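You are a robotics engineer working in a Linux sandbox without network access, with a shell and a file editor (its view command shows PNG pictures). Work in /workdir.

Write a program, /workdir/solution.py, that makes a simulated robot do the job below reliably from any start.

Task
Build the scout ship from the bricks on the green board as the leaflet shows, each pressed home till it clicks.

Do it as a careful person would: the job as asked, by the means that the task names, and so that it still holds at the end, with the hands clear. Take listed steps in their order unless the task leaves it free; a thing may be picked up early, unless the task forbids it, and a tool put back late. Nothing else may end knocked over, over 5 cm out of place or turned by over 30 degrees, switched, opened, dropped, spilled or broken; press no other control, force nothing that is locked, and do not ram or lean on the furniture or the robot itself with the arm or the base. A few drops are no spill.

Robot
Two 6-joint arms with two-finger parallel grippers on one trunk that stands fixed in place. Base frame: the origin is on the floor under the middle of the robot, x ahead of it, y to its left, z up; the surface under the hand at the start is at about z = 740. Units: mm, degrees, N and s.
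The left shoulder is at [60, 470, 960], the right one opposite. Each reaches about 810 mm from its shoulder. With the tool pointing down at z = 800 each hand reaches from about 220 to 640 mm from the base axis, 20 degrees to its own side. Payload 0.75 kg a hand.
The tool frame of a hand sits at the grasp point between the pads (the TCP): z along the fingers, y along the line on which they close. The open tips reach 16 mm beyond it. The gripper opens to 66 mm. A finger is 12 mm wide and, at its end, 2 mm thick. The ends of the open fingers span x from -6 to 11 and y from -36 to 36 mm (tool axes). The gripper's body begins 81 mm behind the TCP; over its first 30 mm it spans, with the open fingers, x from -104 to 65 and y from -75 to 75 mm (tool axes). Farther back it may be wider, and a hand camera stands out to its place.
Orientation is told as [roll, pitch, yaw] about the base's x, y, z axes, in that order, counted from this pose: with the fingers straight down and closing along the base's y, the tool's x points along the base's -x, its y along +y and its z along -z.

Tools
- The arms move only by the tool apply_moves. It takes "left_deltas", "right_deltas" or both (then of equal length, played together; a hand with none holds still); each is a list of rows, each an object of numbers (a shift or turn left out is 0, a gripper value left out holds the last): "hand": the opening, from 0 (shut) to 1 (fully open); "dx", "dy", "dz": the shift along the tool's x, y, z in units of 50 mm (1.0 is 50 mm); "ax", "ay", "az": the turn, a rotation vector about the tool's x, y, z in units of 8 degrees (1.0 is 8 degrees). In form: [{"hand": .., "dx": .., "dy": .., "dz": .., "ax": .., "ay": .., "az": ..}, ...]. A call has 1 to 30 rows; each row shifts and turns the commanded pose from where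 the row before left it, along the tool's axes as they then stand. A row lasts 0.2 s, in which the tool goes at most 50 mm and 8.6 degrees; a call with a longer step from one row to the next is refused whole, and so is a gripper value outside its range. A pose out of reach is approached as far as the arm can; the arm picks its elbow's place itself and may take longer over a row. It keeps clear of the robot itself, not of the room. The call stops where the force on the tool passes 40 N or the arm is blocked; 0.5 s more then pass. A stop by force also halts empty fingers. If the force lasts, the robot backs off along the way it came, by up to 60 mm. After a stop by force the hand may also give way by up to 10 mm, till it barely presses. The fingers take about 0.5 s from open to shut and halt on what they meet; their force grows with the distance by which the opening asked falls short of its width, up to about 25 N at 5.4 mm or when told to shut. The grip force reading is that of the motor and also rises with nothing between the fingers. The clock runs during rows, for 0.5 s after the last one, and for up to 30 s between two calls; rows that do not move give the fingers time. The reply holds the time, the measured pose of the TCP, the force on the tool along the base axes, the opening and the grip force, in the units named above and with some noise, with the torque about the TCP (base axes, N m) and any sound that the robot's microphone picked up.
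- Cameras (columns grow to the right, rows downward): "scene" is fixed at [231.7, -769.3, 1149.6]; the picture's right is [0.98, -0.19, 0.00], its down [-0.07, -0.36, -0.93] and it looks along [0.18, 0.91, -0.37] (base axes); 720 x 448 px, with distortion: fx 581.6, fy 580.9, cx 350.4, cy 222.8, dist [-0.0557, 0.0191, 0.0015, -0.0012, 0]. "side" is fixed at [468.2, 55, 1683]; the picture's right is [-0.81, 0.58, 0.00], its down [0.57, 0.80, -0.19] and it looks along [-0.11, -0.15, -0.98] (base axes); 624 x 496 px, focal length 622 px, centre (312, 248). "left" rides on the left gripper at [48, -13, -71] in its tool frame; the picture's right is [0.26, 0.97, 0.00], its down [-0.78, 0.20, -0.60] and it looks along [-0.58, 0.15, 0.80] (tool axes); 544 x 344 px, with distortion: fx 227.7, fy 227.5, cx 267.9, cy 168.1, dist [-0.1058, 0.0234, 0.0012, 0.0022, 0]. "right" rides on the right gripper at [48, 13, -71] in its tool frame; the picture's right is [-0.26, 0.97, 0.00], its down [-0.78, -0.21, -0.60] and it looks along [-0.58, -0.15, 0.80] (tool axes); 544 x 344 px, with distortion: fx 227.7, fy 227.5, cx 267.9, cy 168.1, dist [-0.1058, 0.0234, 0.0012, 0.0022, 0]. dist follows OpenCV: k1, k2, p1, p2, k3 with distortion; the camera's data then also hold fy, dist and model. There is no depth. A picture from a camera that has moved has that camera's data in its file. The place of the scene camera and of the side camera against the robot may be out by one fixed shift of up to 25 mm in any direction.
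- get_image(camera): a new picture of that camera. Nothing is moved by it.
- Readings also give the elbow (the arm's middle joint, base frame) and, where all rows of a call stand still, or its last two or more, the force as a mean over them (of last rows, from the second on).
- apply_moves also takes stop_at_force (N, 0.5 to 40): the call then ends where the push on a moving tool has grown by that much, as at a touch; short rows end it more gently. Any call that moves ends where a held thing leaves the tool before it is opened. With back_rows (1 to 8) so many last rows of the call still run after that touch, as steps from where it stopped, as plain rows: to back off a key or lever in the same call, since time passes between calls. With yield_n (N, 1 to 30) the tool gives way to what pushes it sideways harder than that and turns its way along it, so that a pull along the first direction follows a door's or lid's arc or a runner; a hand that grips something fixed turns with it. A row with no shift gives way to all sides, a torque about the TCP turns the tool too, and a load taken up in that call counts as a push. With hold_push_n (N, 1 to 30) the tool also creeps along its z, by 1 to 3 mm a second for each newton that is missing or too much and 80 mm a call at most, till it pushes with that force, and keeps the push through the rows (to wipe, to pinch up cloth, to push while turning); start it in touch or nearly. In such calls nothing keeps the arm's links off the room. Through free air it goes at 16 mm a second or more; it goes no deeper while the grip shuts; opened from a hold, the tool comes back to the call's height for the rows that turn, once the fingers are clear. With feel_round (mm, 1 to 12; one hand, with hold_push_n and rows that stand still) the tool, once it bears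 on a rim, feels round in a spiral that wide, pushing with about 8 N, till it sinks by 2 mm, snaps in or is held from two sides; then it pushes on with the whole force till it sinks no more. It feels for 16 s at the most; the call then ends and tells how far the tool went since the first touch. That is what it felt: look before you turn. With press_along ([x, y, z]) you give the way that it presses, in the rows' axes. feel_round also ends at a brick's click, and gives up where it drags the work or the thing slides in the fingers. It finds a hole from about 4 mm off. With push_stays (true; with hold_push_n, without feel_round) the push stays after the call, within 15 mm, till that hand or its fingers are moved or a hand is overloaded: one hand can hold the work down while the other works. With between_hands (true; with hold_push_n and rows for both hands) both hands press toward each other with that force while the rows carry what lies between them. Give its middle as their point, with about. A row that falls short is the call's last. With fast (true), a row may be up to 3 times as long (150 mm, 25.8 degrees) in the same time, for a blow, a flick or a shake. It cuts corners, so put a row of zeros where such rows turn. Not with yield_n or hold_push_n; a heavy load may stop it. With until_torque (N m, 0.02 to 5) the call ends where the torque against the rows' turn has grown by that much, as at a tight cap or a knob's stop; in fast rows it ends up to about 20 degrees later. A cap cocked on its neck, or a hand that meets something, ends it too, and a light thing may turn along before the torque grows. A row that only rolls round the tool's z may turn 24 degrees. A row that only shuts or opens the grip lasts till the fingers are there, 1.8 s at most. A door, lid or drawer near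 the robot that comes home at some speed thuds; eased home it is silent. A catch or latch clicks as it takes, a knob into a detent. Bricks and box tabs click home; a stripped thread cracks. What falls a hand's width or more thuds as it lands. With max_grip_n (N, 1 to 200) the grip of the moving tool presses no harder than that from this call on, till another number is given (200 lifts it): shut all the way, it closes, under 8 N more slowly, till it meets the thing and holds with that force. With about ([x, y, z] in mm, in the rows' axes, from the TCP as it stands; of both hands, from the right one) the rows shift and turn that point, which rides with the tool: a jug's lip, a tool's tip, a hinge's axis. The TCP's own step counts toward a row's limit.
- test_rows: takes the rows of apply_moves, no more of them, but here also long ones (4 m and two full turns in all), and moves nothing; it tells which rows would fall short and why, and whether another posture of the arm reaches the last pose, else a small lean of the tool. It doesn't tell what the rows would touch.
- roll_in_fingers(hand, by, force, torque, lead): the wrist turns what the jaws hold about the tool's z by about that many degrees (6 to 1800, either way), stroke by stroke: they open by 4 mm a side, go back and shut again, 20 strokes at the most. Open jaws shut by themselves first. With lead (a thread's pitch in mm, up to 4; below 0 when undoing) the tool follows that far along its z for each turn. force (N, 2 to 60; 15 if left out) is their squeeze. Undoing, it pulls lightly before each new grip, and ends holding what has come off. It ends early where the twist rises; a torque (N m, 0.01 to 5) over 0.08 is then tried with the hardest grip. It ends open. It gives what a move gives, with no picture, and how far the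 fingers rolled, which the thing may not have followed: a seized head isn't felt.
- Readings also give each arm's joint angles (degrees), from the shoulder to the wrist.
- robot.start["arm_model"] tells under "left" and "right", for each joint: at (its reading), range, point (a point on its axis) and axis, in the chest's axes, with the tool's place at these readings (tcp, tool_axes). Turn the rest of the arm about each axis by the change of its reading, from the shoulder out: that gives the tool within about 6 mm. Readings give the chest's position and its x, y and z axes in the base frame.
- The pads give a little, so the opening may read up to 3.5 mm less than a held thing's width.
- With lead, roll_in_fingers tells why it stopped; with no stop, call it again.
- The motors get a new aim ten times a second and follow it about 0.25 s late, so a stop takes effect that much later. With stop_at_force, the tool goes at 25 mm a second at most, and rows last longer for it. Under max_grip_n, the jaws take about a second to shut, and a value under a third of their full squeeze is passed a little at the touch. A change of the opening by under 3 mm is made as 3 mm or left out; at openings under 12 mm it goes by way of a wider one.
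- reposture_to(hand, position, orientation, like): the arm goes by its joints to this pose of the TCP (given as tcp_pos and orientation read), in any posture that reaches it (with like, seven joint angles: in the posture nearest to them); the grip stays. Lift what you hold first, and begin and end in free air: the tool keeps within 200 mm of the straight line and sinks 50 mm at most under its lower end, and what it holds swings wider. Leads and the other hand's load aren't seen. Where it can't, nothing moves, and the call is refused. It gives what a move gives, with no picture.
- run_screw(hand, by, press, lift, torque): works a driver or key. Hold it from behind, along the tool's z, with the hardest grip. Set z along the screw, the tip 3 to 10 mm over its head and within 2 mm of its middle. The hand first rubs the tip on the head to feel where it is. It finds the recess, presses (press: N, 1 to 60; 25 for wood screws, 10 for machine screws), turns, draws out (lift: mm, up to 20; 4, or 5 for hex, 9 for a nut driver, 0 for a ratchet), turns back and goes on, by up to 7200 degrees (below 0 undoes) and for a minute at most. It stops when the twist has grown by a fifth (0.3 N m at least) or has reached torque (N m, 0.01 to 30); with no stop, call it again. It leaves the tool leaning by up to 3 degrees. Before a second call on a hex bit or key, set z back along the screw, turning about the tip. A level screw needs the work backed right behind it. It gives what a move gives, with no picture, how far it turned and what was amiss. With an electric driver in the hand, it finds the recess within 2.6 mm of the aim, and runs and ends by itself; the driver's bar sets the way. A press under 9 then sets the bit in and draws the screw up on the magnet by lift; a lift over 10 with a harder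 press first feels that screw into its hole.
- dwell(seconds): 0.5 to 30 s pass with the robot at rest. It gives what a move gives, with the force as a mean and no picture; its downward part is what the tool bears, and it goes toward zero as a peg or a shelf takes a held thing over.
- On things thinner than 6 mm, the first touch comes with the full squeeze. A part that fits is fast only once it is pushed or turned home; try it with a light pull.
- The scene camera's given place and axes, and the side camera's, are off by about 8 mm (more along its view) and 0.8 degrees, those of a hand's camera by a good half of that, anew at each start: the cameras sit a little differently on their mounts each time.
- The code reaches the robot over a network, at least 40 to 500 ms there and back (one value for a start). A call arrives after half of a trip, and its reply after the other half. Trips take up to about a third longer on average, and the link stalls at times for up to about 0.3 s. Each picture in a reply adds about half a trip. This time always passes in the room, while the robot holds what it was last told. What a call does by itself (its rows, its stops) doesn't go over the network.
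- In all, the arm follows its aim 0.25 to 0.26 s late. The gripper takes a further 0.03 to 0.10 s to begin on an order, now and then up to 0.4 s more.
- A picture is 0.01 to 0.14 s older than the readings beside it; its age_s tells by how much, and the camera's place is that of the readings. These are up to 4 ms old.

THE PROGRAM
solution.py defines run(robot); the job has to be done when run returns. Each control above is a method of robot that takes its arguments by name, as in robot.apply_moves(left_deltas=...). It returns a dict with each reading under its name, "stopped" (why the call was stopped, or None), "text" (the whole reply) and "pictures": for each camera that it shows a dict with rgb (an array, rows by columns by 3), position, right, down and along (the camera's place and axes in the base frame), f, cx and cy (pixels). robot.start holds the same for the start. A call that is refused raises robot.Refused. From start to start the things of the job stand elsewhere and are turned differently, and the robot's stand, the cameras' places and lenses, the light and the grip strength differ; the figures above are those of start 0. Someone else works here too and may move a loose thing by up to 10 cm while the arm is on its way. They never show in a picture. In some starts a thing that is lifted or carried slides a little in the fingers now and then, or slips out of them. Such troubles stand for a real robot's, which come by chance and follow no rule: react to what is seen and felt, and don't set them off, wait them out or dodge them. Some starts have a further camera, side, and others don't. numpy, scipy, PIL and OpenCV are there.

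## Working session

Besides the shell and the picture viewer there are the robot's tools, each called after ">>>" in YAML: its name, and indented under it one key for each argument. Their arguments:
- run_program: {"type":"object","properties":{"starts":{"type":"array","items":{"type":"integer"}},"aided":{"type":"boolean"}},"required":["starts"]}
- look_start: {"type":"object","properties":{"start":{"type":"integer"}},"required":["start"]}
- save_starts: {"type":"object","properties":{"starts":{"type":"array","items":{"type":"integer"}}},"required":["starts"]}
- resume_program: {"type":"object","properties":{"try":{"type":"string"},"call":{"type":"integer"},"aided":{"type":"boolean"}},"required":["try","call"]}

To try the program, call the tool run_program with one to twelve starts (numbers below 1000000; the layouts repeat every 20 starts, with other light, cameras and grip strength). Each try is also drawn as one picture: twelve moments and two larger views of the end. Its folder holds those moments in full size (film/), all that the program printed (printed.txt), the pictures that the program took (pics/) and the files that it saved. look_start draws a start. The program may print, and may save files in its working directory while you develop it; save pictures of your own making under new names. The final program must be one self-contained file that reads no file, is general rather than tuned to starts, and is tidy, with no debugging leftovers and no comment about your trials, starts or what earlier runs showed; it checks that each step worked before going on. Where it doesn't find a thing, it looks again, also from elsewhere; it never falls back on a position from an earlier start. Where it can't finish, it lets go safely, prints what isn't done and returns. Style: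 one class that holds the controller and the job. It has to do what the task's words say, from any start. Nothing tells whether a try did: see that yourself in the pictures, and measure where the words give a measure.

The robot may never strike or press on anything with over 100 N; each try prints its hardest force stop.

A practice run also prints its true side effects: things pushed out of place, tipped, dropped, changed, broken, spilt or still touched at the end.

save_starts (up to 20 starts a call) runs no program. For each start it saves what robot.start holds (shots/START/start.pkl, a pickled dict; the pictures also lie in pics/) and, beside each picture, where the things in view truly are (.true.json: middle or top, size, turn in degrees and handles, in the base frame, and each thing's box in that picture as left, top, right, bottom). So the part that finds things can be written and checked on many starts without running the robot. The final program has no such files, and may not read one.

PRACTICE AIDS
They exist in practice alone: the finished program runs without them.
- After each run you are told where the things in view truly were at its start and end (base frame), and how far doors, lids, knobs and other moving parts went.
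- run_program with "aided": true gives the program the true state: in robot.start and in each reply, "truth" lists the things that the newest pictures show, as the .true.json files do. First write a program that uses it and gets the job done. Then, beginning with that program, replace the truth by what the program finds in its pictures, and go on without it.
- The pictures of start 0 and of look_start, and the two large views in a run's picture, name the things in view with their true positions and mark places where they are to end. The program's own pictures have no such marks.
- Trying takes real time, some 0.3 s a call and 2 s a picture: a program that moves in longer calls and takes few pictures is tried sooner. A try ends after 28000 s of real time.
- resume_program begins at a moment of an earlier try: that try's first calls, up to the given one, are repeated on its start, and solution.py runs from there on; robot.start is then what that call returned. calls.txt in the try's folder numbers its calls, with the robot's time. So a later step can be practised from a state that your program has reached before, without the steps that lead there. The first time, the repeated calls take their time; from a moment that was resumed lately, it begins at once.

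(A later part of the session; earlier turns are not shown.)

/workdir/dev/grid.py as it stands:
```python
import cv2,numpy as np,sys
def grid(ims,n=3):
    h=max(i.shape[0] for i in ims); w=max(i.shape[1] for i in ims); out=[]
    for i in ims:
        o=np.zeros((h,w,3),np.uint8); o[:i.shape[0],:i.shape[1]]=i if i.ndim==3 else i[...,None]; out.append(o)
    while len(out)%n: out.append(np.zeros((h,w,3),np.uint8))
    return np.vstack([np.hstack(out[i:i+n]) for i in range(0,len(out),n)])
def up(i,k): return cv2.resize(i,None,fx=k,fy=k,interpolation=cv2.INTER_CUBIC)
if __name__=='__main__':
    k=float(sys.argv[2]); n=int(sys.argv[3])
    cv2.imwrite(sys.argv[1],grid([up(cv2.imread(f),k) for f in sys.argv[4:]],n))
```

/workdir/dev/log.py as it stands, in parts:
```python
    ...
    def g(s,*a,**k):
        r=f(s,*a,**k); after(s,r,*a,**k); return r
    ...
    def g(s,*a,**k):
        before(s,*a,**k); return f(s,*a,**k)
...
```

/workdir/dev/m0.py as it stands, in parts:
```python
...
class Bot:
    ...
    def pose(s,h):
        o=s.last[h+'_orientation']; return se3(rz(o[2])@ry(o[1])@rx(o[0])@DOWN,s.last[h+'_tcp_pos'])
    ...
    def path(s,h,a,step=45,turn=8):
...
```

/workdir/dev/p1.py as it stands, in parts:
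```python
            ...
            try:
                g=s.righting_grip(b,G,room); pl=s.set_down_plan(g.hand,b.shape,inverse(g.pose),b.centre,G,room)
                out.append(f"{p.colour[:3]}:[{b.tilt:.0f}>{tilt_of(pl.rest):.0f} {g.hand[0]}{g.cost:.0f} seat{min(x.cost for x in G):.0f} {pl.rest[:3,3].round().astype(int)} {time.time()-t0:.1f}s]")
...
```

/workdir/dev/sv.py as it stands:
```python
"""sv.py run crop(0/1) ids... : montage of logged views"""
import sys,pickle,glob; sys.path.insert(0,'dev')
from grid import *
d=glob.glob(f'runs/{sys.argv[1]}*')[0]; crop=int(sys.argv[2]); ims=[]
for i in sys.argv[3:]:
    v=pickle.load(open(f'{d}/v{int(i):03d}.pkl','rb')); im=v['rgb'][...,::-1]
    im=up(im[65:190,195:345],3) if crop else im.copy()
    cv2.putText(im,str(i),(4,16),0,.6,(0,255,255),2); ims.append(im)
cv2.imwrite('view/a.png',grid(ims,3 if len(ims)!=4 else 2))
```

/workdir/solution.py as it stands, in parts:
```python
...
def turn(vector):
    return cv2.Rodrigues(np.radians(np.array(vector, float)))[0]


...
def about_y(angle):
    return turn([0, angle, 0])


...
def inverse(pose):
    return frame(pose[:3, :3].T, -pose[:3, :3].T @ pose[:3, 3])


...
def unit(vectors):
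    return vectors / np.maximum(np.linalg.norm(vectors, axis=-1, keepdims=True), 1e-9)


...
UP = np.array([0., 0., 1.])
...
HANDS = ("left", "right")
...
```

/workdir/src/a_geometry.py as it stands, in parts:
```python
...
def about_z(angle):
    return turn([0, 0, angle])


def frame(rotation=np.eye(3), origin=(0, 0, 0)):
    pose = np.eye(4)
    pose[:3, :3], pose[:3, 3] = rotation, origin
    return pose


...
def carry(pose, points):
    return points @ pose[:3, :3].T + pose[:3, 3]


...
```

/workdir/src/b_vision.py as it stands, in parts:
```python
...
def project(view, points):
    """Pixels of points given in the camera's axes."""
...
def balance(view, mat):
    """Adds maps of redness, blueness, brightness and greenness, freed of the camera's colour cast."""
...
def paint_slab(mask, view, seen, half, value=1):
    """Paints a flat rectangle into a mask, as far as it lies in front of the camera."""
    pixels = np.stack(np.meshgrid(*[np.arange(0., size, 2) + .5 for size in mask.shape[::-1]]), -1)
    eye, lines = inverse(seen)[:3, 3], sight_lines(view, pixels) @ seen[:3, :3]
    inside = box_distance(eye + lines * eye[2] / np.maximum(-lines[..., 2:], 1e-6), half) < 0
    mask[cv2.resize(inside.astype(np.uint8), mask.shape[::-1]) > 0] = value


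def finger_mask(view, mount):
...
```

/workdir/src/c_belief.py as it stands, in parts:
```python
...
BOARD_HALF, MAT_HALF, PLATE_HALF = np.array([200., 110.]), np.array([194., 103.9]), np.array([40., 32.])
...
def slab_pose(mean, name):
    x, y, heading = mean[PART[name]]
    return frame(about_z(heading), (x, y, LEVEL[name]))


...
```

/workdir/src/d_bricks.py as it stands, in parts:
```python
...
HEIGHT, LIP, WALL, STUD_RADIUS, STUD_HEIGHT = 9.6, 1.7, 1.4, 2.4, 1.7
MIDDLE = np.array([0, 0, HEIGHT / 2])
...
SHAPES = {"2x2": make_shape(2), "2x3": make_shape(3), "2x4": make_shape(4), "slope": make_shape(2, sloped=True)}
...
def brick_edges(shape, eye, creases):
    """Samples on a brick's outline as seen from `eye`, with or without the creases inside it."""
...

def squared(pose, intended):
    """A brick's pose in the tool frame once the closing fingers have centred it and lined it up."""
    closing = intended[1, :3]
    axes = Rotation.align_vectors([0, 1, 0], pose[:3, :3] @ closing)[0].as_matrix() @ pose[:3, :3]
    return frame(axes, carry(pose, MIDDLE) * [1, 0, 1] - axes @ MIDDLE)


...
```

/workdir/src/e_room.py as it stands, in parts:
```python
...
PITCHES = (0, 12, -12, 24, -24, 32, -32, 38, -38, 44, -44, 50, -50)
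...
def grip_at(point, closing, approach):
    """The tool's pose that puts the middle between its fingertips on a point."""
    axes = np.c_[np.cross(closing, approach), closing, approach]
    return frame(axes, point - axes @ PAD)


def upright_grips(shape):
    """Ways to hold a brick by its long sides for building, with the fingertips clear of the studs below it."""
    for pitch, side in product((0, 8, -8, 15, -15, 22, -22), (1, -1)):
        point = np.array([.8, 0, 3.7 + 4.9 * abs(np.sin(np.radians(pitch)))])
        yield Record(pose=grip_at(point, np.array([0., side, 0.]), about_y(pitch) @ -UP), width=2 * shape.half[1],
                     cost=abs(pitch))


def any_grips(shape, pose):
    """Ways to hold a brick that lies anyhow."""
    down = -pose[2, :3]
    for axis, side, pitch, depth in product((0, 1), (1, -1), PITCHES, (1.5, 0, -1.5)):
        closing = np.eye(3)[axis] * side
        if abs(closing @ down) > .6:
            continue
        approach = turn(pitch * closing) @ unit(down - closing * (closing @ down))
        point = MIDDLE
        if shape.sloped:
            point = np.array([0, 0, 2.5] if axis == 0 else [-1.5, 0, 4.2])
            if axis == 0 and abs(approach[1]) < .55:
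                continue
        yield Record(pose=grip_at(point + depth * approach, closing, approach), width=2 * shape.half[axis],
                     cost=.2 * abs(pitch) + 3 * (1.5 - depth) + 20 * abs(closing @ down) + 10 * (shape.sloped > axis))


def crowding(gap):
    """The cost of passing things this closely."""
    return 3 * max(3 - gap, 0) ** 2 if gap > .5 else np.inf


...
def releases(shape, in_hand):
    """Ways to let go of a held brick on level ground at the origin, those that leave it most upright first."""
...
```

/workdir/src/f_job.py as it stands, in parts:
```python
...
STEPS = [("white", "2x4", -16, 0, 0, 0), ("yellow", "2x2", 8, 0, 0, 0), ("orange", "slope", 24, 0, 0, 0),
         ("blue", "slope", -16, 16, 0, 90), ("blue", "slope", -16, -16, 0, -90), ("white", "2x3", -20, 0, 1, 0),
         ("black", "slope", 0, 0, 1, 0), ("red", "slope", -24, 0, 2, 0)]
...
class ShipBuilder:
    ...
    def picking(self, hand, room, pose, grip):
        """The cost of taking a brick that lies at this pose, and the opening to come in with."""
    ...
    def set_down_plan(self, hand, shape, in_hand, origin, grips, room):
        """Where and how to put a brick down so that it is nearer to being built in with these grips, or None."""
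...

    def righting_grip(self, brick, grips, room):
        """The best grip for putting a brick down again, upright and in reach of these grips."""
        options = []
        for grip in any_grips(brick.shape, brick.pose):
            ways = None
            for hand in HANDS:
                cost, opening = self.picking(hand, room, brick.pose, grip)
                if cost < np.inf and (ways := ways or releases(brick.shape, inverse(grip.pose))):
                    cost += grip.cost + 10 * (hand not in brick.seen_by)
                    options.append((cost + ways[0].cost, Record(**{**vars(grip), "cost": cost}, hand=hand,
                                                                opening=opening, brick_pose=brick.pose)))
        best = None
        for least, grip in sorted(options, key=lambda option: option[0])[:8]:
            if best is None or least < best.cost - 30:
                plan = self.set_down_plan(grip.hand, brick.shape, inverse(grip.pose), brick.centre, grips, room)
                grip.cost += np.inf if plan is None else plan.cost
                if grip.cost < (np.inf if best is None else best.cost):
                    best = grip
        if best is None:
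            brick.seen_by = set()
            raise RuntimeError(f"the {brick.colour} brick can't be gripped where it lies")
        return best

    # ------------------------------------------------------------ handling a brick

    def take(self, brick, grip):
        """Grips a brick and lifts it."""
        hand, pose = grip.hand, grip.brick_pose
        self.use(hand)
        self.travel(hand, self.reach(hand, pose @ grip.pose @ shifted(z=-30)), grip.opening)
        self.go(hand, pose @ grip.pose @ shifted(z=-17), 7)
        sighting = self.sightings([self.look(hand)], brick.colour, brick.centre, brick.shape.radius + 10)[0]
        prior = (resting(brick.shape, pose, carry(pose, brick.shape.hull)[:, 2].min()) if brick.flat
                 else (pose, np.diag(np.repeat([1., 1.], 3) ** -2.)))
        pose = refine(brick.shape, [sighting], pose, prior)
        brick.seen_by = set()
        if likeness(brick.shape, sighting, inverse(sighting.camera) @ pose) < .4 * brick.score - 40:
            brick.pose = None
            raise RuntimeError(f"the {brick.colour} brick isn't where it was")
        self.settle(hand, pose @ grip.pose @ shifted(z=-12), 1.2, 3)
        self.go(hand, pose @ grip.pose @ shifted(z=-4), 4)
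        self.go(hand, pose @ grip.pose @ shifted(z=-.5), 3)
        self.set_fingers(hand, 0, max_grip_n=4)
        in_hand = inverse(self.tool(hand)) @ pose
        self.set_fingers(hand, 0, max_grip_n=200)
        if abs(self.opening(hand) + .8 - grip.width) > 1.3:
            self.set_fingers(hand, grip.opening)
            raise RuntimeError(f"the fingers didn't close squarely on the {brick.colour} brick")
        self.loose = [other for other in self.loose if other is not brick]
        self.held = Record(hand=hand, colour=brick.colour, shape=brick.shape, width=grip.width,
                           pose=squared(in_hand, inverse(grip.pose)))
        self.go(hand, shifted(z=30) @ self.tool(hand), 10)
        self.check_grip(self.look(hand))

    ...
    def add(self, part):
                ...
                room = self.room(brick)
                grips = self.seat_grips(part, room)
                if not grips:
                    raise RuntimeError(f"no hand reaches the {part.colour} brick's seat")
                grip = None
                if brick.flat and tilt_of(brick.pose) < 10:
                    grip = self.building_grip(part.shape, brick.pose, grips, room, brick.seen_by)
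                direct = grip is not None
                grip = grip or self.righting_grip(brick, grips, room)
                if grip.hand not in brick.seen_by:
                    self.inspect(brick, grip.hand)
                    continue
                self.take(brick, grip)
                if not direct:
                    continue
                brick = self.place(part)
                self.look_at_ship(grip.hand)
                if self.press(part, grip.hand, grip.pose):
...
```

```bash
cd /workdir; python3 - <<'EOF'
e=open('src/e_room.py').read()
a=e.index('def upright_grips'); b=e.index('def crowding')
e=e[:a]+'''def upright_grips(shape):
    """Ways to hold a brick by its long sides for building, with the fingertips clear of the studs below it."""
    for pitch, side in product((0, 8, -8, 15, -15, 22, -22), (1, -1)):
        point, closing = np.array([.8, 0, 3.7 + 4.9 * abs(np.sin(np.radians(pitch)))]), np.array([0., side, 0.])
        yield Record(pose=grip_at(point, closing, about_y(pitch) @ -UP), closing=closing, width=2 * shape.half[1],
                     cost=abs(pitch))


def any_grips(shape, pose, rolls):
    """Ways to hold a brick that lies anyhow; a roll leans the fingers toward one of the two faces they take."""
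    down = -pose[2, :3]
    for axis, side, pitch, roll, depth in product((0, 1), (1, -1), PITCHES, rolls, (1.5, 0, -1.5)):
        closing = np.eye(3)[axis] * side
        if abs(closing @ down) > .6:
            continue
        approach = turn(pitch * closing) @ unit(down - closing * (closing @ down))
        point = MIDDLE
        if shape.sloped:
            point = np.array([0, 0, 2.5] if axis == 0 else [-1.5, 0, 4.2])
            if axis == 0 and abs(approach[1]) < .55:
                continue
        lean = turn(roll * np.cross(closing, approach))
        yield Record(pose=grip_at(point + depth * approach, lean @ closing, lean @ approach), closing=closing,
                     width=2 * shape.half[axis], cost=.2 * abs(pitch) + 2 * abs(roll) + 3 * (1.5 - depth)
                     + 20 * abs(closing @ down) + 10 * (shape.sloped > axis))


'''+e[b:]
open('src/e_room.py','w').write(e)
d=open('src/d_bricks.py').read()
d=d.replace('''def squared(pose, intended):
    """A brick's pose in the tool frame once the closing fingers have centred it and lined it up."""
    closing = intended[1, :3]
''','''def squared(pose, closing):
    """A brick's pose in the tool frame once the fingers have centred it and lined up this axis of it."""
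''')
open('src/d_bricks.py','w').write(d)
f=open('src/f_job.py').read()
a=f.index('    def righting_grip'); b=f.index('    # ------------------------------------------------------------ handling a brick')
f=f[:a]+'''    def righting_grip(self, brick, grips, room, rolls):
        """The best grip for putting a brick down again, upright and in reach of these grips, or None."""
        options = []
        for grip in any_grips(brick.shape, brick.pose, rolls):
            in_hand, ways = squared(inverse(grip.pose), grip.closing), None
            for hand in HANDS:
                cost, opening = self.picking(hand, room, brick.pose, grip)
                if cost < np.inf and (ways := ways or releases(brick.shape, in_hand)):
                    cost += grip.cost + 10 * (hand not in brick.seen_by)
                    options.append((cost + ways[0].cost, in_hand, Record(
                        **{**vars(grip), "cost": cost}, hand=hand, opening=opening, brick_pose=brick.pose)))
        best = None
        for least, in_hand, grip in sorted(options, key=lambda option: option[0])[:8]:
            if best is None or least < best.cost - 30:
                plan = self.set_down_plan(grip.hand, brick.shape, in_hand, brick.centre, grips, room)
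                grip.cost += np.inf if plan is None else plan.cost
                if grip.cost < (np.inf if best is None else best.cost):
                    best = grip
        return best

'''+f[b:]
f=f.replace("pose=squared(in_hand, inverse(grip.pose)))","pose=squared(in_hand, grip.closing))")
f=f.replace('''                grip = grip or self.righting_grip(brick, grips, room)
''','''                for rolls in ((0,), (8, -8, 16, -16)):
                    grip = grip or self.righting_grip(brick, grips, room, rolls)
                if grip is None:
                    brick.seen_by = set()
                    raise RuntimeError("it can't be gripped where it lies")
''')
open('src/f_job.py','w').write(f)
p=open('dev/p1.py').read()
p=p.replace("g=s.righting_grip(b,G,room); pl=s.set_down_plan(g.hand,b.shape,inverse(g.pose),b.centre,G,room)","g=s.righting_grip(b,G,room,(0,)) or s.righting_grip(b,G,room,(8,-8,16,-16))\n                if g is None: raise RuntimeError\n                pl=s.set_down_plan(g.hand,b.shape,squared(inverse(g.pose),g.closing),b.centre,G,room)")
open('dev/p1.py','w').write(p)
EOF
python3 dev/p1.py 2 3; cat src/*.py dev/log.py > solution.py
```

```text
2 whi:[0>0 r25 seat10 [318   0 740] 0.6s] yel:[180>90 l184 seat4 [464 160 756] 0.8s] ora:l25 blu:l27 blu:[0>0 r69 seat11 [318   0 740] 0.3s] whi:[0>0 r18 seat10 [318   0 740] 0.8s] bla:l4 red:[0>0 l53 seat10 [450  96 748] 0.2s]
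3 whi:r17 yel:l24 ora:[0>0 r36 seat5 [450 -96 748] 0.5s] blu:[0>0 l64 seat30 [498 156 748] 1.1s] blu:r24 whi:[32>0 r29 seat11 [318   0 740] 0.5s] bla:l20 red:l10
```

>>> run_program:
  starts: [0,18]

```text
start 0: the program ran to its end; ended at 606 s after 493 calls; force stops 5, the hardest at 45 N; side effects: none; picture: runs/019_start0/film.png
truly, at the start (base frame, mm): grey base plate middle [361.0, -111.0, 750.0], turned 82.0 degrees; white two-by-four brick middle [393.0, -221.0, 754.0], turned 28.0 degrees; yellow two-by-two brick middle [310.0, 10.0, 748.0], turned 104.0 degrees; orange two-by-two sloped brick middle [352.0, -30.0, 754.0], turned -169.0 degrees; blue two-by-two sloped brick middle [415.0, 157.0, 746.0], turned 103.0 degrees; blue two-by-two sloped brick middle [389.0, -29.0, 754.0], turned 103.0 degrees; white two-by-three brick middle [400.0, 8.0, 754.0], turned -159.0 degrees; black two-by-two sloped brick middle [445.0, -225.0, 754.0], turned 122.0 degrees; red two-by-two sloped brick middle [467.0, -61.0, 754.0], turned 83.0 degrees; purple two-by-two brick middle [356.0, 41.0, 754.0], turned -86.0 degrees; building board middle [430.0, -110.0, 744.0], turned -90.0 degrees; scout ship leaflet middle [708.0, -94.0, 873.0], turned -92.0 degrees
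truly, at the end (base frame, mm): grey base plate middle [442.0, -195.0, 757.0], turned 116.0 degrees; white two-by-four brick middle [448.0, -209.0, 766.0], turned 116.0 degrees; yellow two-by-two brick middle [438.0, -187.0, 762.0], turned 26.0 degrees; orange two-by-two sloped brick middle [431.0, -173.0, 760.0], turned 116.0 degrees; blue two-by-two sloped brick middle [415.0, 157.0, 746.0], turned 103.0 degrees; blue two-by-two sloped brick middle [389.0, -28.0, 754.0], turned 103.0 degrees; white two-by-three brick middle [400.0, 9.0, 754.0], turned -159.0 degrees; black two-by-two sloped brick middle [446.0, -224.0, 754.0], turned 123.0 degrees; red two-by-two sloped brick middle [467.0, -60.0, 754.0], turned 83.0 degrees; building board middle [430.0, -109.0, 744.0], turned -90.0 degrees; purple two-by-two brick middle [356.0, 41.0, 754.0], turned -86.0 degrees
orange brick: the plate isn't where it was
orange brick: the orange brick isn't where it was
orange brick: the orange brick isn't where it was
orange brick: the orange brick isn't where it was
orange brick: the orange brick isn't where it was
orange brick: the orange brick isn't where it was
the orange brick could not be built in
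2 of 8 bricks are built in

start 18: the program ran to its end; ended at 753 s after 416 calls; force stops 1, the hardest at 41 N; side effects: none; picture: runs/019_start18/film.png
truly, at the start (base frame, mm): grey base plate middle [341.0, -37.0, 750.0], turned -14.0 degrees; white two-by-four brick middle [358.0, -217.0, 754.0], turned -91.0 degrees; yellow two-by-two brick middle [302.0, 144.0, 746.0], turned 110.0 degrees; orange two-by-two sloped brick middle [442.0, -155.0, 754.0], turned -28.0 degrees; blue two-by-two sloped brick middle [427.0, 139.0, 746.0], turned 12.0 degrees; blue two-by-two sloped brick middle [330.0, -127.0, 754.0], turned 52.0 degrees; white two-by-three brick middle [302.0, -182.0, 754.0], turned -25.0 degrees; black two-by-two sloped brick middle [409.0, -5.0, 754.0], turned 95.0 degrees; red two-by-two sloped brick middle [394.0, -189.0, 754.0], turned 24.0 degrees; building board middle [380.0, -110.0, 744.0], turned -90.0 degrees; scout ship leaflet middle [657.0, -133.0, 873.0], turned -103.0 degrees; purple two-by-two brick middle [306.0, 40.0, 754.0], turned -86.0 degrees
truly, at the end (base frame, mm): grey base plate middle [410.0, -118.0, 755.0], turned -59.0 degrees; white two-by-four brick middle [418.0, -131.0, 764.0], turned 121.0 degrees; yellow two-by-two brick middle [406.0, -110.0, 761.0], turned -59.0 degrees; orange two-by-two sloped brick middle [443.0, -154.0, 754.0], turned -27.0 degrees; blue two-by-two sloped brick middle [427.0, 139.0, 746.0], turned 12.0 degrees; blue two-by-two sloped brick middle [330.0, -127.0, 754.0], turned 49.0 degrees; white two-by-three brick middle [303.0, -182.0, 754.0], turned -25.0 degrees; black two-by-two sloped brick middle [410.0, -5.0, 754.0], turned 95.0 degrees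; red two-by-two sloped brick middle [393.0, -191.0, 754.0], turned 26.0 degrees; building board middle [381.0, -110.0, 744.0], turned -90.0 degrees; purple two-by-two brick middle [307.0, 41.0, 754.0], turned -86.0 degrees
yellow brick: the fingers didn't close squarely on the yellow brick
yellow brick: the yellow brick isn't where it was
the yellow brick could not be built in
1 of 8 bricks are built in
```

```bash
cd /workdir; cat runs/019_start0/o.txt | cut -c1-200 | sed -n 14,260p
```

```text
===== white [-16.   0.   0.] t=47
  view 13 t=49 r {'b': (100, 105), 'p': (36, 49)} [ 429.61 -107.75  -90.16  360.35 -109.59   81.77] 13
  view 14 t=52 r {'b': (54, 55), 'p': (33, 36)} [ 429.88 -107.67  -90.13  360.69 -109.25   81.84] 13
  fit white [ 392.34 -219.59  752.91] (83, 372, True, 0, -153)
TAKE t=52 white right cost 1 open 30 tooltilt 0 q [ 38.  32. 104.  -1.  42.   7.] want [ -5.35   0.   -19.7    0.     0.     0.  ]
  view 15 t=59 r {'b': (47, 52), 'p': (34, 53)} [ 429.54 -107.92  -90.18  360.34 -109.58   81.8 ] 13
  view 16 t=66 r {'b': (44, 49), 'p': (61, 76)} [ 429.4  -108.18  -90.2   360.21 -109.86   81.85] 12
  held [ -5.02   0.   -18.71   0.    -0.29  -0.  ] 15.1
PLACE t=66
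  view 17 t=68 r {'b': (38, 44), 'p': (63, 80)} [ 429.48 -108.14  -90.19  360.14 -109.06   81.82] 12
      seen [-2.08  1.45 27.41  0.06  0.11  0.33]
      t=69 [-0.67  0.5  14.1   0.13  0.24 -0.09] [-2.6, -2.9, 1.3] 15.1
  view 18 t=69 r {'b': (35, 40), 'p': (59, 77)} [ 429.57 -108.11  -90.17  360.03 -109.09   81.78] 12
      seen [-0.46  0.27 13.99  0.08  0.18 -0.02]
      t=70 [-1.22  0.92  4.74  0.35  0.49  0.07] [-0.4, -1.3, 0.4] 15.1
      t=71 [ 1.27 -0.91  5.89 -0.22 -0.13  0.05] [2.2, 2.4, -2.4] 15.1
      t=72 [ 1.32 -1.    6.37 -0.21 -0.23  0.05] [2.6, 2.2, -1.8] 15.1
      t=73 [-1.56  0.95  4.85  0.06  0.19 -0.14] [-0.1, 0.0, 0.6] 15.1
      t=74 [-0.13 -0.38  0.53  0.06  0.09 -0.25] [-2.5, -3.6, 3.0] 15.1
      t=76 [ 0.97 -0.82  0.1   0.19 -0.22 -0.04] [-2.7, -1.0, 16.0] 15.1
      t=77 [ 0.93 -0.82  0.21  0.18 -0.12 -0.04] [-2.5, -1.6, 2.0] 15.1
  view 19 t=77 r {'b': (33, 37), 'p': (56, 73)} [ 429.66 -108.08  -90.16  360.28 -108.62   82.23] 12
      seen [ 0.55 -0.56  0.1   0.18 -0.17 -0.49]
LET_GO t=77
      t=79 [ 0.7  -1.89 16.9 ] [0.1, -0.7, -2.0] 25.1
  view 20 t=79 r {'b': (44, 49), 'p': (69, 86)} [ 429.72 -108.11  -90.16  360.49 -108.42   82.26] 13
      seen [ 0.58 -1.67 16.8 ]
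PRESS t=79
      t=82 [-0.26 -0.87  6.43] [0.3, -0.5, 0.8] 6.1
      t=83 [ 0.87 -0.22  1.28] [-0.3, -1.0, 6.2] 6.2
      t=84 [ 0.93 -0.26  0.94] [0.0, 1.1, 18.6] 6.2
      t=85 [ 0.94 -0.22  0.85] [1.2, 1.4, 24.2] 6.2
      t=86 [ 0.96 -0.13  0.33] [1.4, 0.7, 28.8] 6.2
      t=87 [0.7  0.04 0.15] [1.1, 1.6, 28.3] 6.2
    t=88 ['heard: click']
      t=88 [ 0.72 -0.41 -0.5 ] [3.1, 2.8, 32.7] 6.2
      t=89 [ 0.55 -0.28  0.05] [-0.8, -0.8, 3.0] 6.2
===== yellow [8. 0. 0.] t=90
  view 21 t=92 r {'b': (64, 64), 'p': (70, 71)} [ 429.68 -108.34  -90.12  360.57 -108.2    82.24] 12
  view 22 t=95 r {'b': (53, 56), 'p': (32, 44)} [ 429.57 -108.44  -90.15  360.45 -108.41   82.26] 12
  fit yellow [310.77  11.87 747.99] (65, 228, False, 25, 12)
TAKE t=95 yellow right cost 24 open 30 tooltilt 24 q [ 70.  43.  86. -31.  37.  76.] want [ -4.51   0.   -22.3    0.    -0.48   0.  ]
  view 23 t=103 r {'b': (57, 63), 'p': (50, 60)} [ 429.3  -108.53  -90.17  360.06 -108.46   82.08] 12
  view 24 t=111 r {'b': (65, 69), 'p': (63, 74)} [ 429.26 -108.54  -90.18  359.95 -108.41   81.95] 11
  held [ -6.15  -0.   -21.74  -0.    -0.44  -0.  ] 15.0
SET_DOWN t=111
  view 25 t=114 r {'b': (59, 67), 'p': (53, 63)} [ 428.62 -108.94  -90.26  359.4  -109.04   81.92] 11
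LET_GO t=117
  view 26 t=120 r {'b': (80, 88), 'p': (69, 92)} [ 428.8  -108.87  -90.25  359.67 -108.75   82.  ] 13
  view 27 t=124 r {'b': (90, 90), 'p': (64, 65)} [ 428.67 -108.97  -90.27  359.48 -109.     81.88] 13
  fit yellow [ 436.96 -107.64  752.97] (130, 202, True, 0, -131)
TAKE t=124 yellow right cost 1 open 30 tooltilt 0 q [44. 48. 73. -1. 57. 81.] want [ -5.35   0.   -19.7    0.     0.     0.  ]
  view 28 t=129 r {'b': (67, 73), 'p': (54, 66)} [ 428.66 -108.99  -90.28  359.49 -109.09   81.91] 12
  view 29 t=137 r {'b': (62, 70), 'p': (56, 71)} [ 428.59 -109.    -90.28  359.45 -109.17   81.89] 11
  held [ -4.48   0.   -20.14   0.    -0.08  -0.  ] 14.8
PLACE t=137
  view 30 t=141 r {'b': (39, 43), 'p': (67, 78)} [ 428.6  -109.02  -90.28  359.08 -109.33   81.66] 11
      seen [ 3.91 -0.18 32.2  -0.24 -0.19  0.24]
      t=142 [ 3.89 -0.41 14.19 -0.15 -0.19  0.51] [0.6, 0.0, 0.4] 14.8
  view 31 t=142 r {'b': (36, 39), 'p': (58, 69)} [ 428.59 -109.05  -90.28  359.25 -109.41   81.9 ] 11
      seen [ 3.87 -0.21 14.32 -0.08 -0.14  0.26]
      t=143 [ 2.48 -0.26  5.95  0.11 -0.02  0.05] [0.0, 0.1, 0.4] 14.8
      t=144 [ 0.32 -0.62  5.6  -0.1  -0.12 -0.26] [3.3, 3.1, -1.9] 14.8
      t=145 [-1.11 -0.82  1.59 -0.2  -0.04  0.23] [-0.8, -1.4, 3.9] 14.8
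      t=146 [-1.06 -0.64  1.62 -0.11  0.08 -0.07] [-1.4, -1.9, 2.7] 14.8
      t=147 [-0.64 -0.79  1.52 -0.11  0.08 -0.07] [-1.6, -1.6, 4.2] 14.8
      t=148 [-0.04 -0.84  1.39 -0.09 -0.14  0.33] [0.2, -0.5, 8.2] 14.8
      t=150 [ 0.06 -0.98  1.18 -0.19 -0.14  0.33] [2.2, 0.5, 17.8] 14.8
      t=151 [-0.04 -0.99  1.28 -0.19 -0.14  0.33] [0.5, -0.8, 6.3] 14.8
  view 32 t=151 r {'b': (31, 35), 'p': (62, 75)} [ 428.56 -109.09  -90.28  359.   -110.5    82.02] 11
      seen [ 1.09 -1.11  1.4  -0.17 -0.12  0.22]
      t=152 [2.2  0.52 5.69 0.12 0.19 0.14] [-0.1, -0.5, -1.1] 14.8
      t=152 [ 2.63 -1.08  5.69 -0.16 -0.23  0.23] [2.8, 2.9, -1.7] 14.8
      t=153 [ 1.55 -1.21  5.39 -0.16 -0.22  0.03] [2.6, 2.7, -1.9] 14.8
      t=154 [-0.38 -1.13  6.72  0.04 -0.11 -0.17] [2.6, 4.0, -2.7] 14.8
      t=156 [-0.72 -0.67  1.63  0.13 -0.1  -0.27] [0.8, -0.4, 7.4] 14.8
      t=156 [-0.72 -0.67  1.63  0.13 -0.1  -0.27] [0.0, -0.3, 7.7] 14.8
      t=157 [-0.71 -0.77  1.63  0.13 -0.1  -0.27] [0.6, -1.0, 10.3] 14.8
      t=158 [-0.74 -0.8   1.62 -0.19  0.1  -0.38] [-1.6, -2.0, 10.0] 14.8
      t=160 [-0.72 -0.78  1.39 -0.28 -0.02  0.01] [0.8, 0.2, 16.4] 14.8
      t=161 [-0.72 -0.78  1.49 -0.28 -0.02  0.01] [0.7, -0.4, 7.1] 14.8
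  view 33 t=161 r {'b': (29, 33), 'p': (63, 76)} [ 428.57 -109.13  -90.28  358.96 -111.38   81.98] 11
      seen [ 0.21 -0.68  1.46 -0.28  0.01  0.07]
LET_GO t=161
      t=163 [-2.8   1.82 16.41] [0.9, 0.2, -3.0] 24.8
  view 34 t=163 r {'b': (41, 46), 'p': (81, 96)} [ 428.57 -109.19  -90.28  358.87 -111.46   82.09] 12
      seen [-2.62  1.71 16.19]
PRESS t=163
      t=165 [-1.75  0.12  6.57] [-1.1, -1.0, 1.5] 5.5
      t=166 [ 0.49 -1.23  4.85] [0.6, 0.3, 0.8] 5.5
      t=167 [-0.04 -0.32  4.68] [-0.4, -0.5, 0.6] 5.5
      t=168 [ 1.99 -0.81  2.61] [-0.7, 0.9, 1.4] 5.5
      t=170 [ 2.15 -1.    1.89] [0.7, 1.7, 14.7] 5.5
      t=171 [ 2.26 -1.08  1.79] [1.4, 2.2, 24.1] 5.5
      t=172 [ 2.26 -1.07  1.69] [0.8, 1.4, 28.4] 5.5
      t=173 [ 2.15 -1.01  1.69] [1.6, 1.3, 29.4] 5.5
      t=174 [ 2.25 -0.99  1.49] [2.2, 1.3, 36.6] 5.5
    t=175 ['stopped in row 2 (right hand): the force on the tool passed its limit at 42 N (the readings are from after the stop); the commanded pose is now the measured one']
      t=175 [ 2.09 -0.94  2.1 ] [-0.5, -2.0, 4.1] 5.5
  view 35 t=178 r {'b': (117, 122), 'p': (119, 136)} [ 428.56 -109.29  -90.28  358.82 -111.47   82.12] 13
  view 36 t=181 r {'b': (37, 46), 'p': (88, 115)} [ 428.57 -109.23  -90.28  358.9  -111.35   82.05] 13
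  fit yellow [ 360.5  -103.72  757.79] (42, 149, True, 0, -99)
TAKE t=181 yellow right cost 1 open 30 tooltilt 0 q [ 51.  38.  91.  -1.  49. 146.] want [ -5.35   0.   -19.7    0.     0.     0.  ]
      t=192 [-1.7  -0.    8.73] [-1.6, -2.2, 1.2] 30.0
  view 37 t=192 r {'b': (51, 53), 'p': (75, 81)} [ 428.59 -109.2   -90.28  358.94 -111.38   82.07] 16
      t=193 [-2.26 -0.24  4.85] [-2.9, -1.6, 1.4] 30.0
      t=194 [-2.29 -1.2  -1.36] [-1.4, -1.6, -0.4] 30.0
      t=195 [-1.33 -1.44 -4.37] [-1.5, -0.8, 0.9] 30.0
  view 38 t=199 r {'b': (53, 54), 'p': (78, 82)} [ 428.59 -109.18  -90.28  359.03 -111.48   82.08] 15
  held [ -4.89  -0.   -21.03  -0.    -0.21  -0.  ] 15.0
PLACE t=199
  view 39 t=204 r {'b': (37, 42), 'p': (65, 79)} [ 428.56 -109.22  -90.27  358.78 -111.88   81.92] 15
      seen [ 1.32  1.18 26.96  0.5   0.41  0.38]
      t=205 [ 3.01 -0.7  13.75  0.1   0.    0.34] [0.7, -1.1, 0.2] 14.8
  view 40 t=205 r {'b': (34, 38), 'p': (67, 79)} [ 428.58 -109.24  -90.27  358.94 -111.76   82.08] 15
      seen [ 2.87 -0.57 13.62  0.13  0.06  0.2 ]
      t=206 [ 3.69 -0.78  5.8   0.02  0.06  0.18] [-0.5, 1.0, 2.1] 14.8
      t=207 [ 1.99 -1.13  5.43 -0.47 -0.55 -0.15] [2.7, 2.1, -1.6] 14.8
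      t=208 [ 0.5   0.3   4.82  0.04 -0.34  0.06] [0.7, 0.9, 0.5] 14.8
      t=209 [-0.53 -0.28  1.23 -0.09 -0.13 -0.24] [-1.3, -0.9, 7.0] 14.8
      t=211 [-0.35 -0.09 -0.47 -0.09 -0.13 -0.05] [0.8, 2.1, 14.5] 14.8
      t=212 [-0.42 -0.04 -0.37 -0.2  -0.03 -0.05] [-1.3, -1.2, 5.2] 14.8
  view 41 t=212 r {'b': (28, 33), 'p': (58, 72)} [ 428.56 -109.28  -90.27  358.24 -114.92   81.22] 15
      seen [ 2.9  -0.14 -0.26 -0.2  -0.06  0.82]
      t=213 [ 3.02  0.47  7.57 -0.11 -0.03 -0.06] [0.8, 1.4, -1.8] 14.8
      t=214 [ 1.   -0.37  6.01 -0.2  -0.23 -0.28] [2.3, 2.5, -1.5] 14.8
      t=215 [-2.5   1.92  3.62  0.17  0.29 -0.27] [-0.7, -1.4, 1.0] 14.8
      t=216 [-3.54  2.12  2.68  0.25  0.6  -0.27] [-1.4, -0.7, 0.1] 14.8
      t=217 [-1.3   0.07 -0.04  0.09 -0.03  0.12] [-1.7, -2.7, 1.2] 14.8
      t=217 [-1.07  0.   -0.    0.08  0.17  0.12] [-2.2, -2.8, 2.2] 14.8
      t=218 [ 0.78 -1.47  0.86 -0.4  -0.35  0.  ] [3.2, 3.7, -0.9] 14.8
      t=219 [-0.52 -0.41  0.52 -0.11 -0.13  0.01] [-0.3, -1.4, 1.2] 14.8
      t=221 [-0.39 -0.21 -0.62  0.09  0.07  0.12] [-0.2, -0.7, 14.5] 14.8
      t=222 [-0.3  -0.18 -0.42  0.09  0.07  0.02] [-0.7, -0.7, 1.9] 14.8
  view 42 t=222 r {'b': (29, 35), 'p': (57, 72)} [ 428.56 -109.3   -90.28  357.67 -118.04   80.4 ] 15
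      seen [ 2.88 -0.09 -0.32  0.09  0.08  0.85]
      t=223 [ 3.    0.05  6.83 -0.12 -0.1   0.06] [1.8, 1.9, -2.3] 14.8
      t=224 [ 1.5  -1.65  6.1  -0.21 -0.22  0.15] [2.5, 2.9, -2.5] 14.8
      t=224 [ 1.34 -1.66  5.68 -0.21 -0.31 -0.15] [1.9, 3.2, -1.8] 14.8
      t=225 [ 0.28 -0.76  5.42 -0.   -0.21  0.25] [2.7, 2.5, -2.3] 14.8
      t=226 [ 0.14 -0.22  0.18 -0.22 -0.21  0.13] [0.7, 0.2, 2.5] 14.8
      t=228 [ 0.15 -0.37 -0.43 -0.32 -0.21  0.13] [0.9, 0.5, 15.4] 14.8
      t=229 [ 0.01 -0.39 -0.31 -0.33 -0.11  0.13] [-0.4, 0.5, 4.3] 14.8
  view 43 t=229 r {'b': (28, 34), 'p': (57, 72)} [ 428.58 -109.32  -90.28  357.36 -120.88   79.81] 15
      seen [ 2.88 -0.08 -0.36 -0.31 -0.09  0.72]
LET_GO t=229
      t=231 [ 0.43  1.92 15.6 ] [-0.1, 0.0, -1.4] 24.8
  view 44 t=231 r {'b': (37, 44), 'p': (70, 88)} [ 428.58 -109.36  -90.27  357.2  -121.19   79.91] 15
      seen [ 0.82  1.82 15.45]
PRESS t=231
      t=234 [-0.18 -2.25  5.44] [-0.8, 0.7, 1.1] 5.5
      t=234 [ 0.02 -0.91  4.82] [1.2, 1.6, -1.4] 5.5
      t=235 [-0.56  0.12  0.75] [-0.5, -1.6, 4.9] 5.5
    t=237 ['heard: click']
      t=237 [-0.72 -0.04  0.32] [-1.7, -3.6, 18.4] 5.5
      t=238 [-0.65 -0.03  0.54] [-0.3, -0.6, 9.9] 5.5
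===== orange [24.  0.  0.] t=239
  view 45 t=240 r {'b': (84, 84), 'p': (71, 71)} [ 428.57 -109.39  -90.27  357.08 -120.87   79.96] 15
  view 46 t=244 r {'b': (48, 55), 'p': (45, 58)} [ 428.59 -109.33  -90.27  357.04 -120.94   79.95] 15
  fit orange [350.55 -28.51 753.06] (82, 168, True, 0, -170)
  fit blue [387.6  -27.38 752.88] (113, 225, True, 0, 103)
TAKE t=244 orange right cost 1 open 30 tooltilt 0 q [  58.   48.   73.   -1.   58. -135.] want [ -5.35   0.   -19.7    0.     0.     0.  ]
  view 47 t=248 r {'b': (35, 35), 'p': (60, 60)} [ 428.58 -109.24  -90.28  357.   -120.86   80.  ] 15
  view 48 t=255 r {'b': (41, 42), 'p': (89, 91)} [ 428.59 -109.17  -90.28  357.02 -120.85   80.  ] 15
  held [ -5.9   -0.   -19.09  -0.     0.07   0.  ] 14.7
PLACE t=255
  view 49 t=259 r {'b': (40, 43), 'p': (62, 70)} [ 428.55 -109.15  -90.28  356.98 -121.2    79.99] 15
      seen [ 3.83 -2.35 31.86 -0.33 -0.05 -0.16]
      t=260 [ 2.92 -1.15 14.01 -0.24 -0.24  0.2 ] [0.5, 0.4, 0.9] 14.7
  view 50 t=260 r {'b': (34, 37), 'p': (52, 60)} [ 428.54 -109.16  -90.28  356.96 -121.23   79.74] 15
      seen [ 2.91 -1.   14.07 -0.18 -0.18  0.45]
      t=262 [ 1.87 -0.58  5.36  0.09  0.15  0.25] [-0.4, -0.2, 0.9] 14.7
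      t=262 [ 1.06 -0.67  6.07 -0.1  -0.15 -0.17] [1.3, 3.4, -1.4] 14.7
      t=263 [ 0.83 -1.66  6.61 -0.19 -0.46 -0.28] [2.7, 2.9, -1.7] 14.7
      t=264 [-2.53  0.35  4.1   0.17  0.46  0.04] [0.9, -0.7, 0.2] 14.7
      t=265 [-0.56 -0.06  1.83 -0.02  0.15  0.23] [-1.1, -3.7, 7.6] 14.7
      t=267 [-0.44 -0.09  1.6  -0.12  0.04  0.22] [-1.4, -2.8, 19.6] 14.7
      t=268 [-0.44 -0.09  1.7  -0.12  0.04  0.22] [-1.8, -3.4, 12.1] 14.7
  view 51 t=268 r {'b': (31, 35), 'p': (45, 56)} [ 428.52 -109.19  -90.28  356.61 -121.12   79.82] 15
      seen [-0.53 -0.41  1.97 -0.09  0.04  0.14]
LET_GO t=268
      t=270 [-1.51  0.72 15.41] [0.0, -0.5, -2.0] 24.7
  view 52 t=270 r {'b': (38, 43), 'p': (61, 73)} [ 428.52 -109.19  -90.28  356.04 -123.95   80.03] 16
      seen [ 1.38  0.59 15.31]
PRESS t=270
      t=272 [-3.72 -0.74  6.43] [0.4, 1.1, 1.8] 5.5
      t=274 [-4.25 -0.71  2.35] [-2.2, -3.9, 9.0] 5.5
      t=275 [-4.19 -0.75  2.2 ] [-2.5, -3.2, 22.1] 5.5
      t=276 [-4.14 -0.86  1.99] [-1.7, -1.4, 29.3] 5.5
      t=277 [-4.15 -0.9   1.98] [-0.8, -1.1, 34.9] 5.5
      t=278 [-4.16 -0.76  1.89] [-0.7, -0.4, 36.5] 5.5
    t=279 ['stopped in row 2 (right hand): the force on the tool passed its limit at 45 N (the readings are from after the stop); the commanded pose is now the measured one']
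      t=279 [-4.19 -0.7   2.48] [-1.6, -1.4, 4.0] 5.5
  view 53 t=283 r {'b': (104, 113), 'p': (105, 136)} [ 428.54 -109.26  -90.29  356.04 -123.92   80.02] 16
  view 54 t=286 r {'b': (41, 48), 'p': (87, 110)} [ 428.52 -109.24  -90.29  356.07 -123.88   80.  ] 16
  fit orange [360.64 -98.14 757.8 ] (23, 159, True, 0, 80)
TAKE t=286 orange right cost 1 open 30 tooltilt 0 q [ 52.  40.  87.  -1.  51. -31.] want [ -5.35   0.   -19.7    0.     0.     0.  ]
      t=291 [ 4.43  0.77 11.78] [0.0, -0.3, 1.1] 29.6
  view 55 t=291 r {'b': (41, 45), 'p': (64, 75)} [ 428.5  -109.25  -90.29  356.   -123.83   79.99] 16
      t=292 [3.5  0.21 6.89] [0.1, 0.1, 0.4] 29.6
      t=293 [ 3.25 -0.31 -1.8 ] [-0.1, 1.1, 0.9] 29.6
      t=294 [ 2.08  0.37 -7.13] [-1.3, -0.8, 1.2] 29.6
  view 56 t=299 r {'b': (37, 41), 'p': (55, 68)} [ 428.53 -109.25  -90.29  356.15 -123.88   79.98] 15
  held [ -4.34   0.   -18.07   0.    -0.26  -0.  ] 15.1
PLACE t=299
  view 57 t=300 r {'b': (38, 42), 'p': (56, 68)} [ 428.52 -109.26  -90.29  356.05 -123.85   79.96] 15
      seen [ 3.6   0.84 29.18  0.1  -0.06 -0.12]
      t=301 [ 2.77  0.34 15.32 -0.22 -0.16  0.04] [-0.7, -0.4, 0.3] 15.1
  view 58 t=301 r {'b': (33, 37), 'p': (49, 61)} [ 428.53 -109.26  -90.29  356.12 -123.86   79.95] 15
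      seen [ 2.75  0.45 15.33 -0.2  -0.14  0.03]
      t=302 [2.02 0.76 6.82 0.3  0.07 0.24] [-1.8, -3.4, 1.4] 15.1
      t=303 [ 1.18 -0.43  6.21 -0.32 -0.14 -0.09] [1.9, 3.1, -1.7] 15.1
      t=304 [-1.07  0.81  5.3   0.18  0.17  0.12] [0.4, 0.8, 1.0] 15.1
      t=305 [-1.54  0.31  5.01  0.07  0.28 -0.18] [-1.4, -0.9, 1.0] 15.1
      t=306 [-0.14 -0.7   1.92 -0.12 -0.13 -0.09] [-2.0, -1.6, 10.9] 15.1
      t=307 [-0.05 -0.68  1.93 -0.12 -0.13 -0.09] [-0.7, -2.5, 7.8] 15.1
      t=309 [ 0.01 -0.78  1.61 -0.11 -0.23 -0.1 ] [1.0, 0.5, 19.1] 15.1
      t=310 [ 0.03 -0.68  1.79 -0.1  -0.33 -0.1 ] [-1.3, -1.5, 8.9] 15.1
  view 59 t=310 r {'b': (29, 34), 'p': (42, 56)} [ 428.52 -109.28  -90.29  355.91 -123.83   80.14] 15
      seen [-0.01 -0.93  1.89 -0.08 -0.31 -0.3 ]
LET_GO t=310
      t=312 [-1.58  1.5  15.88] [0.9, -0.2, -2.2] 25.1
  view 60 t=312 r {'b': (40, 46), 'p': (61, 75)} [ 428.55 -109.29  -90.29  355.61 -125.82   80.23] 16
      seen [ 0.5   1.57 15.85]
PRESS t=312
      t=315 [-2.26 -1.15  7.8 ] [1.0, 0.2, 0.8] 6.1
      t=315 [-2.49 -1.    5.55] [-0.3, -0.3, 0.9] 6.1
      t=316 [-4.13 -0.14  4.4 ] [-0.2, -0.5, 0.3] 6.1
      t=317 [-4.38 -0.09  2.32] [-4.1, -6.1, 6.6] 6.1
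      t=319 [-3.93 -0.26  2.09] [-2.3, -3.2, 20.3] 6.1
      t=320 [-3.96 -0.26  2.01] [-1.5, -2.4, 25.7] 6.1
      t=321 [-3.94 -0.3   1.88] [-1.2, -1.7, 29.8] 6.1
      t=322 [-3.94 -0.3   1.88] [0.5, -0.7, 35.8] 6.1
    t=323 ['stopped in row 2 (right hand): the force on the tool passed its limit at 41 N (the readings are from after the stop); the commanded pose is now the measured one']
      t=323 [-3.96 -0.2   2.38] [-0.9, -1.0, 3.0] 6.1
  view 61 t=326 r {'b': (104, 112), 'p': (105, 136)} [ 428.55 -109.36  -90.29  355.66 -125.78   80.22] 16
  view 62 t=330 r {'b': (39, 47), 'p': (84, 110)} [ 428.52 -109.39  -90.29  355.68 -125.8    80.21] 16
  fit orange [ 361.21 -100.31  757.82] (24, 166, True, 0, 80)
TAKE t=330 orange right cost 1 open 30 tooltilt 0 q [ 52.  40.  87.  -1.  51. -32.] want [ -5.35   0.   -19.7    0.     0.     0.  ]
      t=335 [ 2.12 -0.05  9.89] [-0.4, -1.3, 1.5] 29.8
  view 63 t=335 r {'b': (40, 44), 'p': (59, 72)} [ 428.54 -109.37  -90.3   355.68 -125.69   80.2 ] 16
      t=336 [ 2.58 -0.87  6.22] [-2.0, -1.1, 1.2] 29.8
      t=337 [ 3.19 -1.46 -2.98] [-1.1, -1.6, 0.6] 29.8
      t=338 [ 3.01 -1.46 -5.77] [-1.8, -2.2, 0.7] 29.8
  view 64 t=342 r {'b': (39, 43), 'p': (57, 70)} [ 428.53 -109.38  -90.3   355.66 -125.79   80.17] 15
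  held [ -5.38   0.   -19.13   0.    -0.05  -0.  ] 14.7
PLACE t=342
```

```bash
cd /workdir; python3 dev/sv.py 019_start0 1 32 33 34 37 41 44 51 52 55
```

```text
(no output)
```

View /workdir/view/a.png

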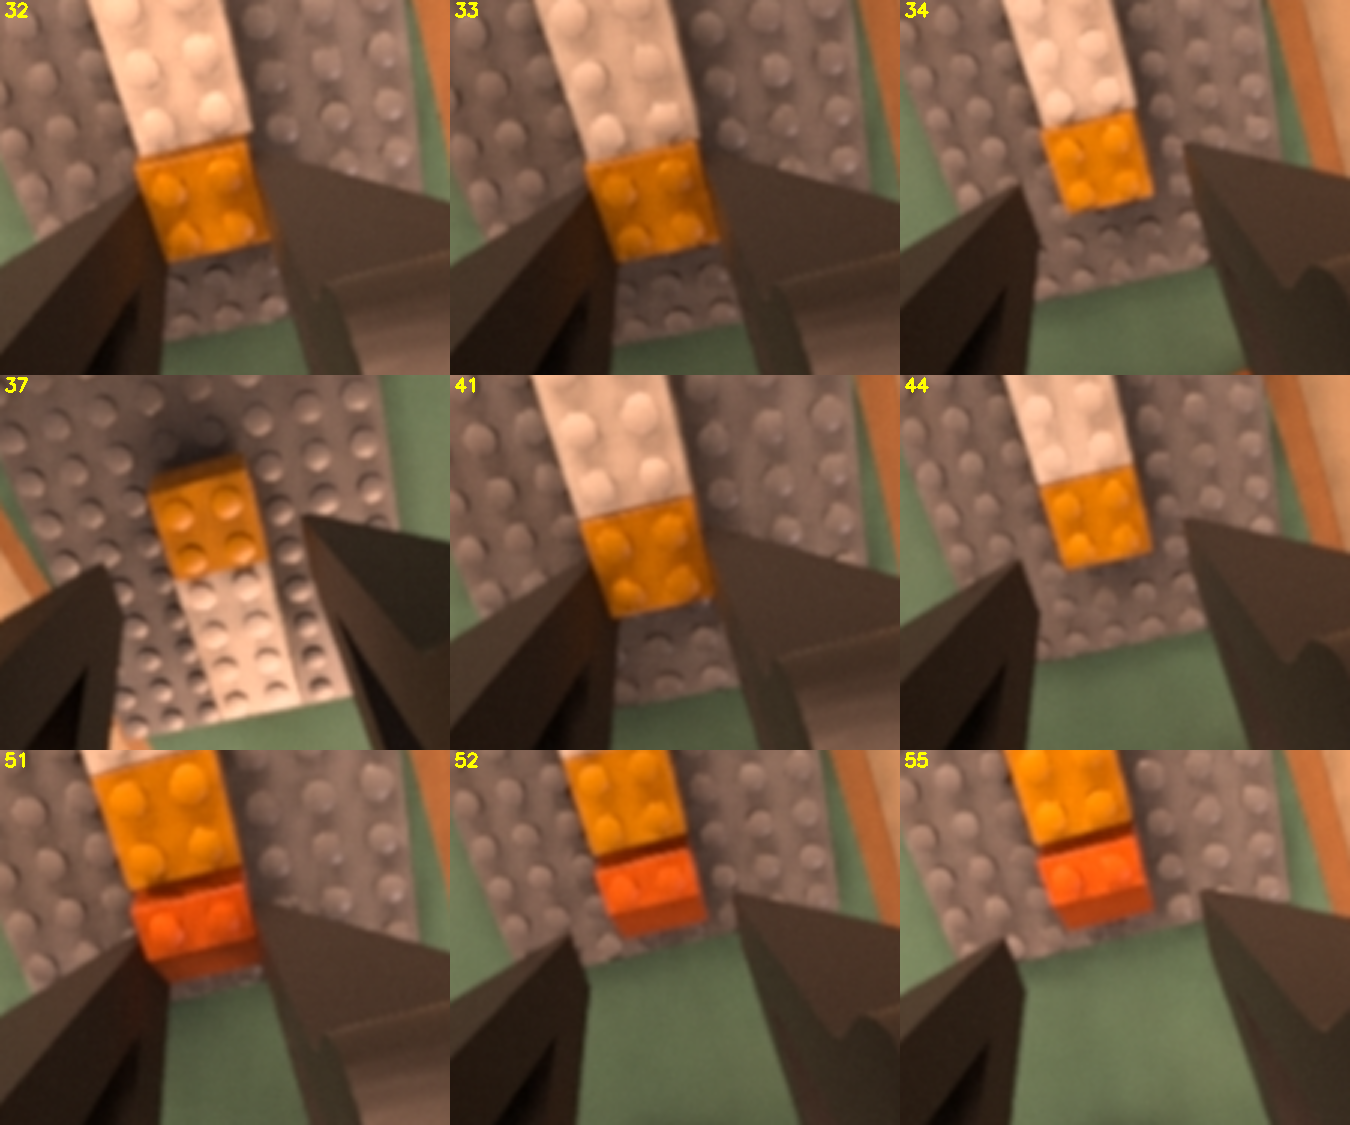

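```bash
cd /workdir; cat > dev/ov.py <<'EOF'
"""ov.py run ids... : logged views with the believed held brick (magenta), ship (cyan) and plate studs (yellow)"""
import sys,glob,pickle; sys.path.insert(0,'dev')
from grid import *
for n in sorted(glob.glob('src/*.py')): exec(compile(open(n).read(),n,'exec'))
np.set_printoptions(precision=2,suppress=True,linewidth=220)
def parts(): return [Record(colour=c, shape=SHAPES[k], seat=frame(about_z(h), (x, y, l * HEIGHT))) for c,k,x,y,l,h in STEPS]
def load(run,i):
    d=pickle.load(open(glob.glob(f'runs/{run}')[0]+f'/v{int(i):03d}.pkl','rb')); v=Record(**d); v.rgb=v.rgb.astype(np.float32)
    balance(v,v.mat); v.hidden=v.fingers=finger_mask(v,v.mount)
    v.on_mat,v.on_plate=np.zeros((2,*v.bright.shape),np.float32)
    paint_slab(v.on_mat,v,inverse(v.pose)@slab_pose(v.mean,'board'),MAT_HALF-1); paint_slab(v.on_plate,v,inverse(v.pose)@slab_pose(v.mean,'plate'),PLATE_HALF+3); v.on_mat*=1-v.on_plate
    return v
BOX=(185,55,355,195)
def canvas(v,k=3,box=BOX): return up(v.rgb.astype(np.uint8)[box[1]:box[3],box[0]:box[2],::-1],k).copy()
def dots(im,v,pts,col,k=3,box=BOX,r=1):
    for p in project(v,pts): cv2.circle(im,tuple(np.round(np.clip((p-box[:2]+.5)*k-.5,-999,9999)).astype(int)),r,col,-1)
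def brick(im,v,shape,seen,col,**k):
    e=brick_edges(shape,inverse(seen)[:3,3],True); dots(im,v,carry(seen,np.vstack([e.points,np.c_[shape.studs,np.full(len(shape.studs),11.3)]])),col,**k)
if __name__=='__main__':
    ims=[]
    for i in sys.argv[2:]:
        v=load(sys.argv[1],i); im=canvas(v); C=inverse(v.pose)@slab_pose(v.mean,'plate')
        if v.held: brick(im,v,SHAPES[v.held[1]],inverse(v.mount)@v.held[2],(255,0,255))
        for p in parts()[:v.built]: brick(im,v,p.shape,C@p.seat,(255,255,0))
        dots(im,v,carry(C,np.array([[x,y,1.7] for x in range(-36,37,8) for y in range(-28,29,8)])),(0,255,255))
        cv2.putText(im,str(i),(4,16),0,.6,(0,255,255),2); ims.append(im)
    cv2.imwrite('view/a.png',grid(ims,3 if len(ims)!=4 else 2))
EOF
python3 dev/ov.py 019_start0 29 31 33 38 40 41 48 50 51
```

```text
(no output)
```

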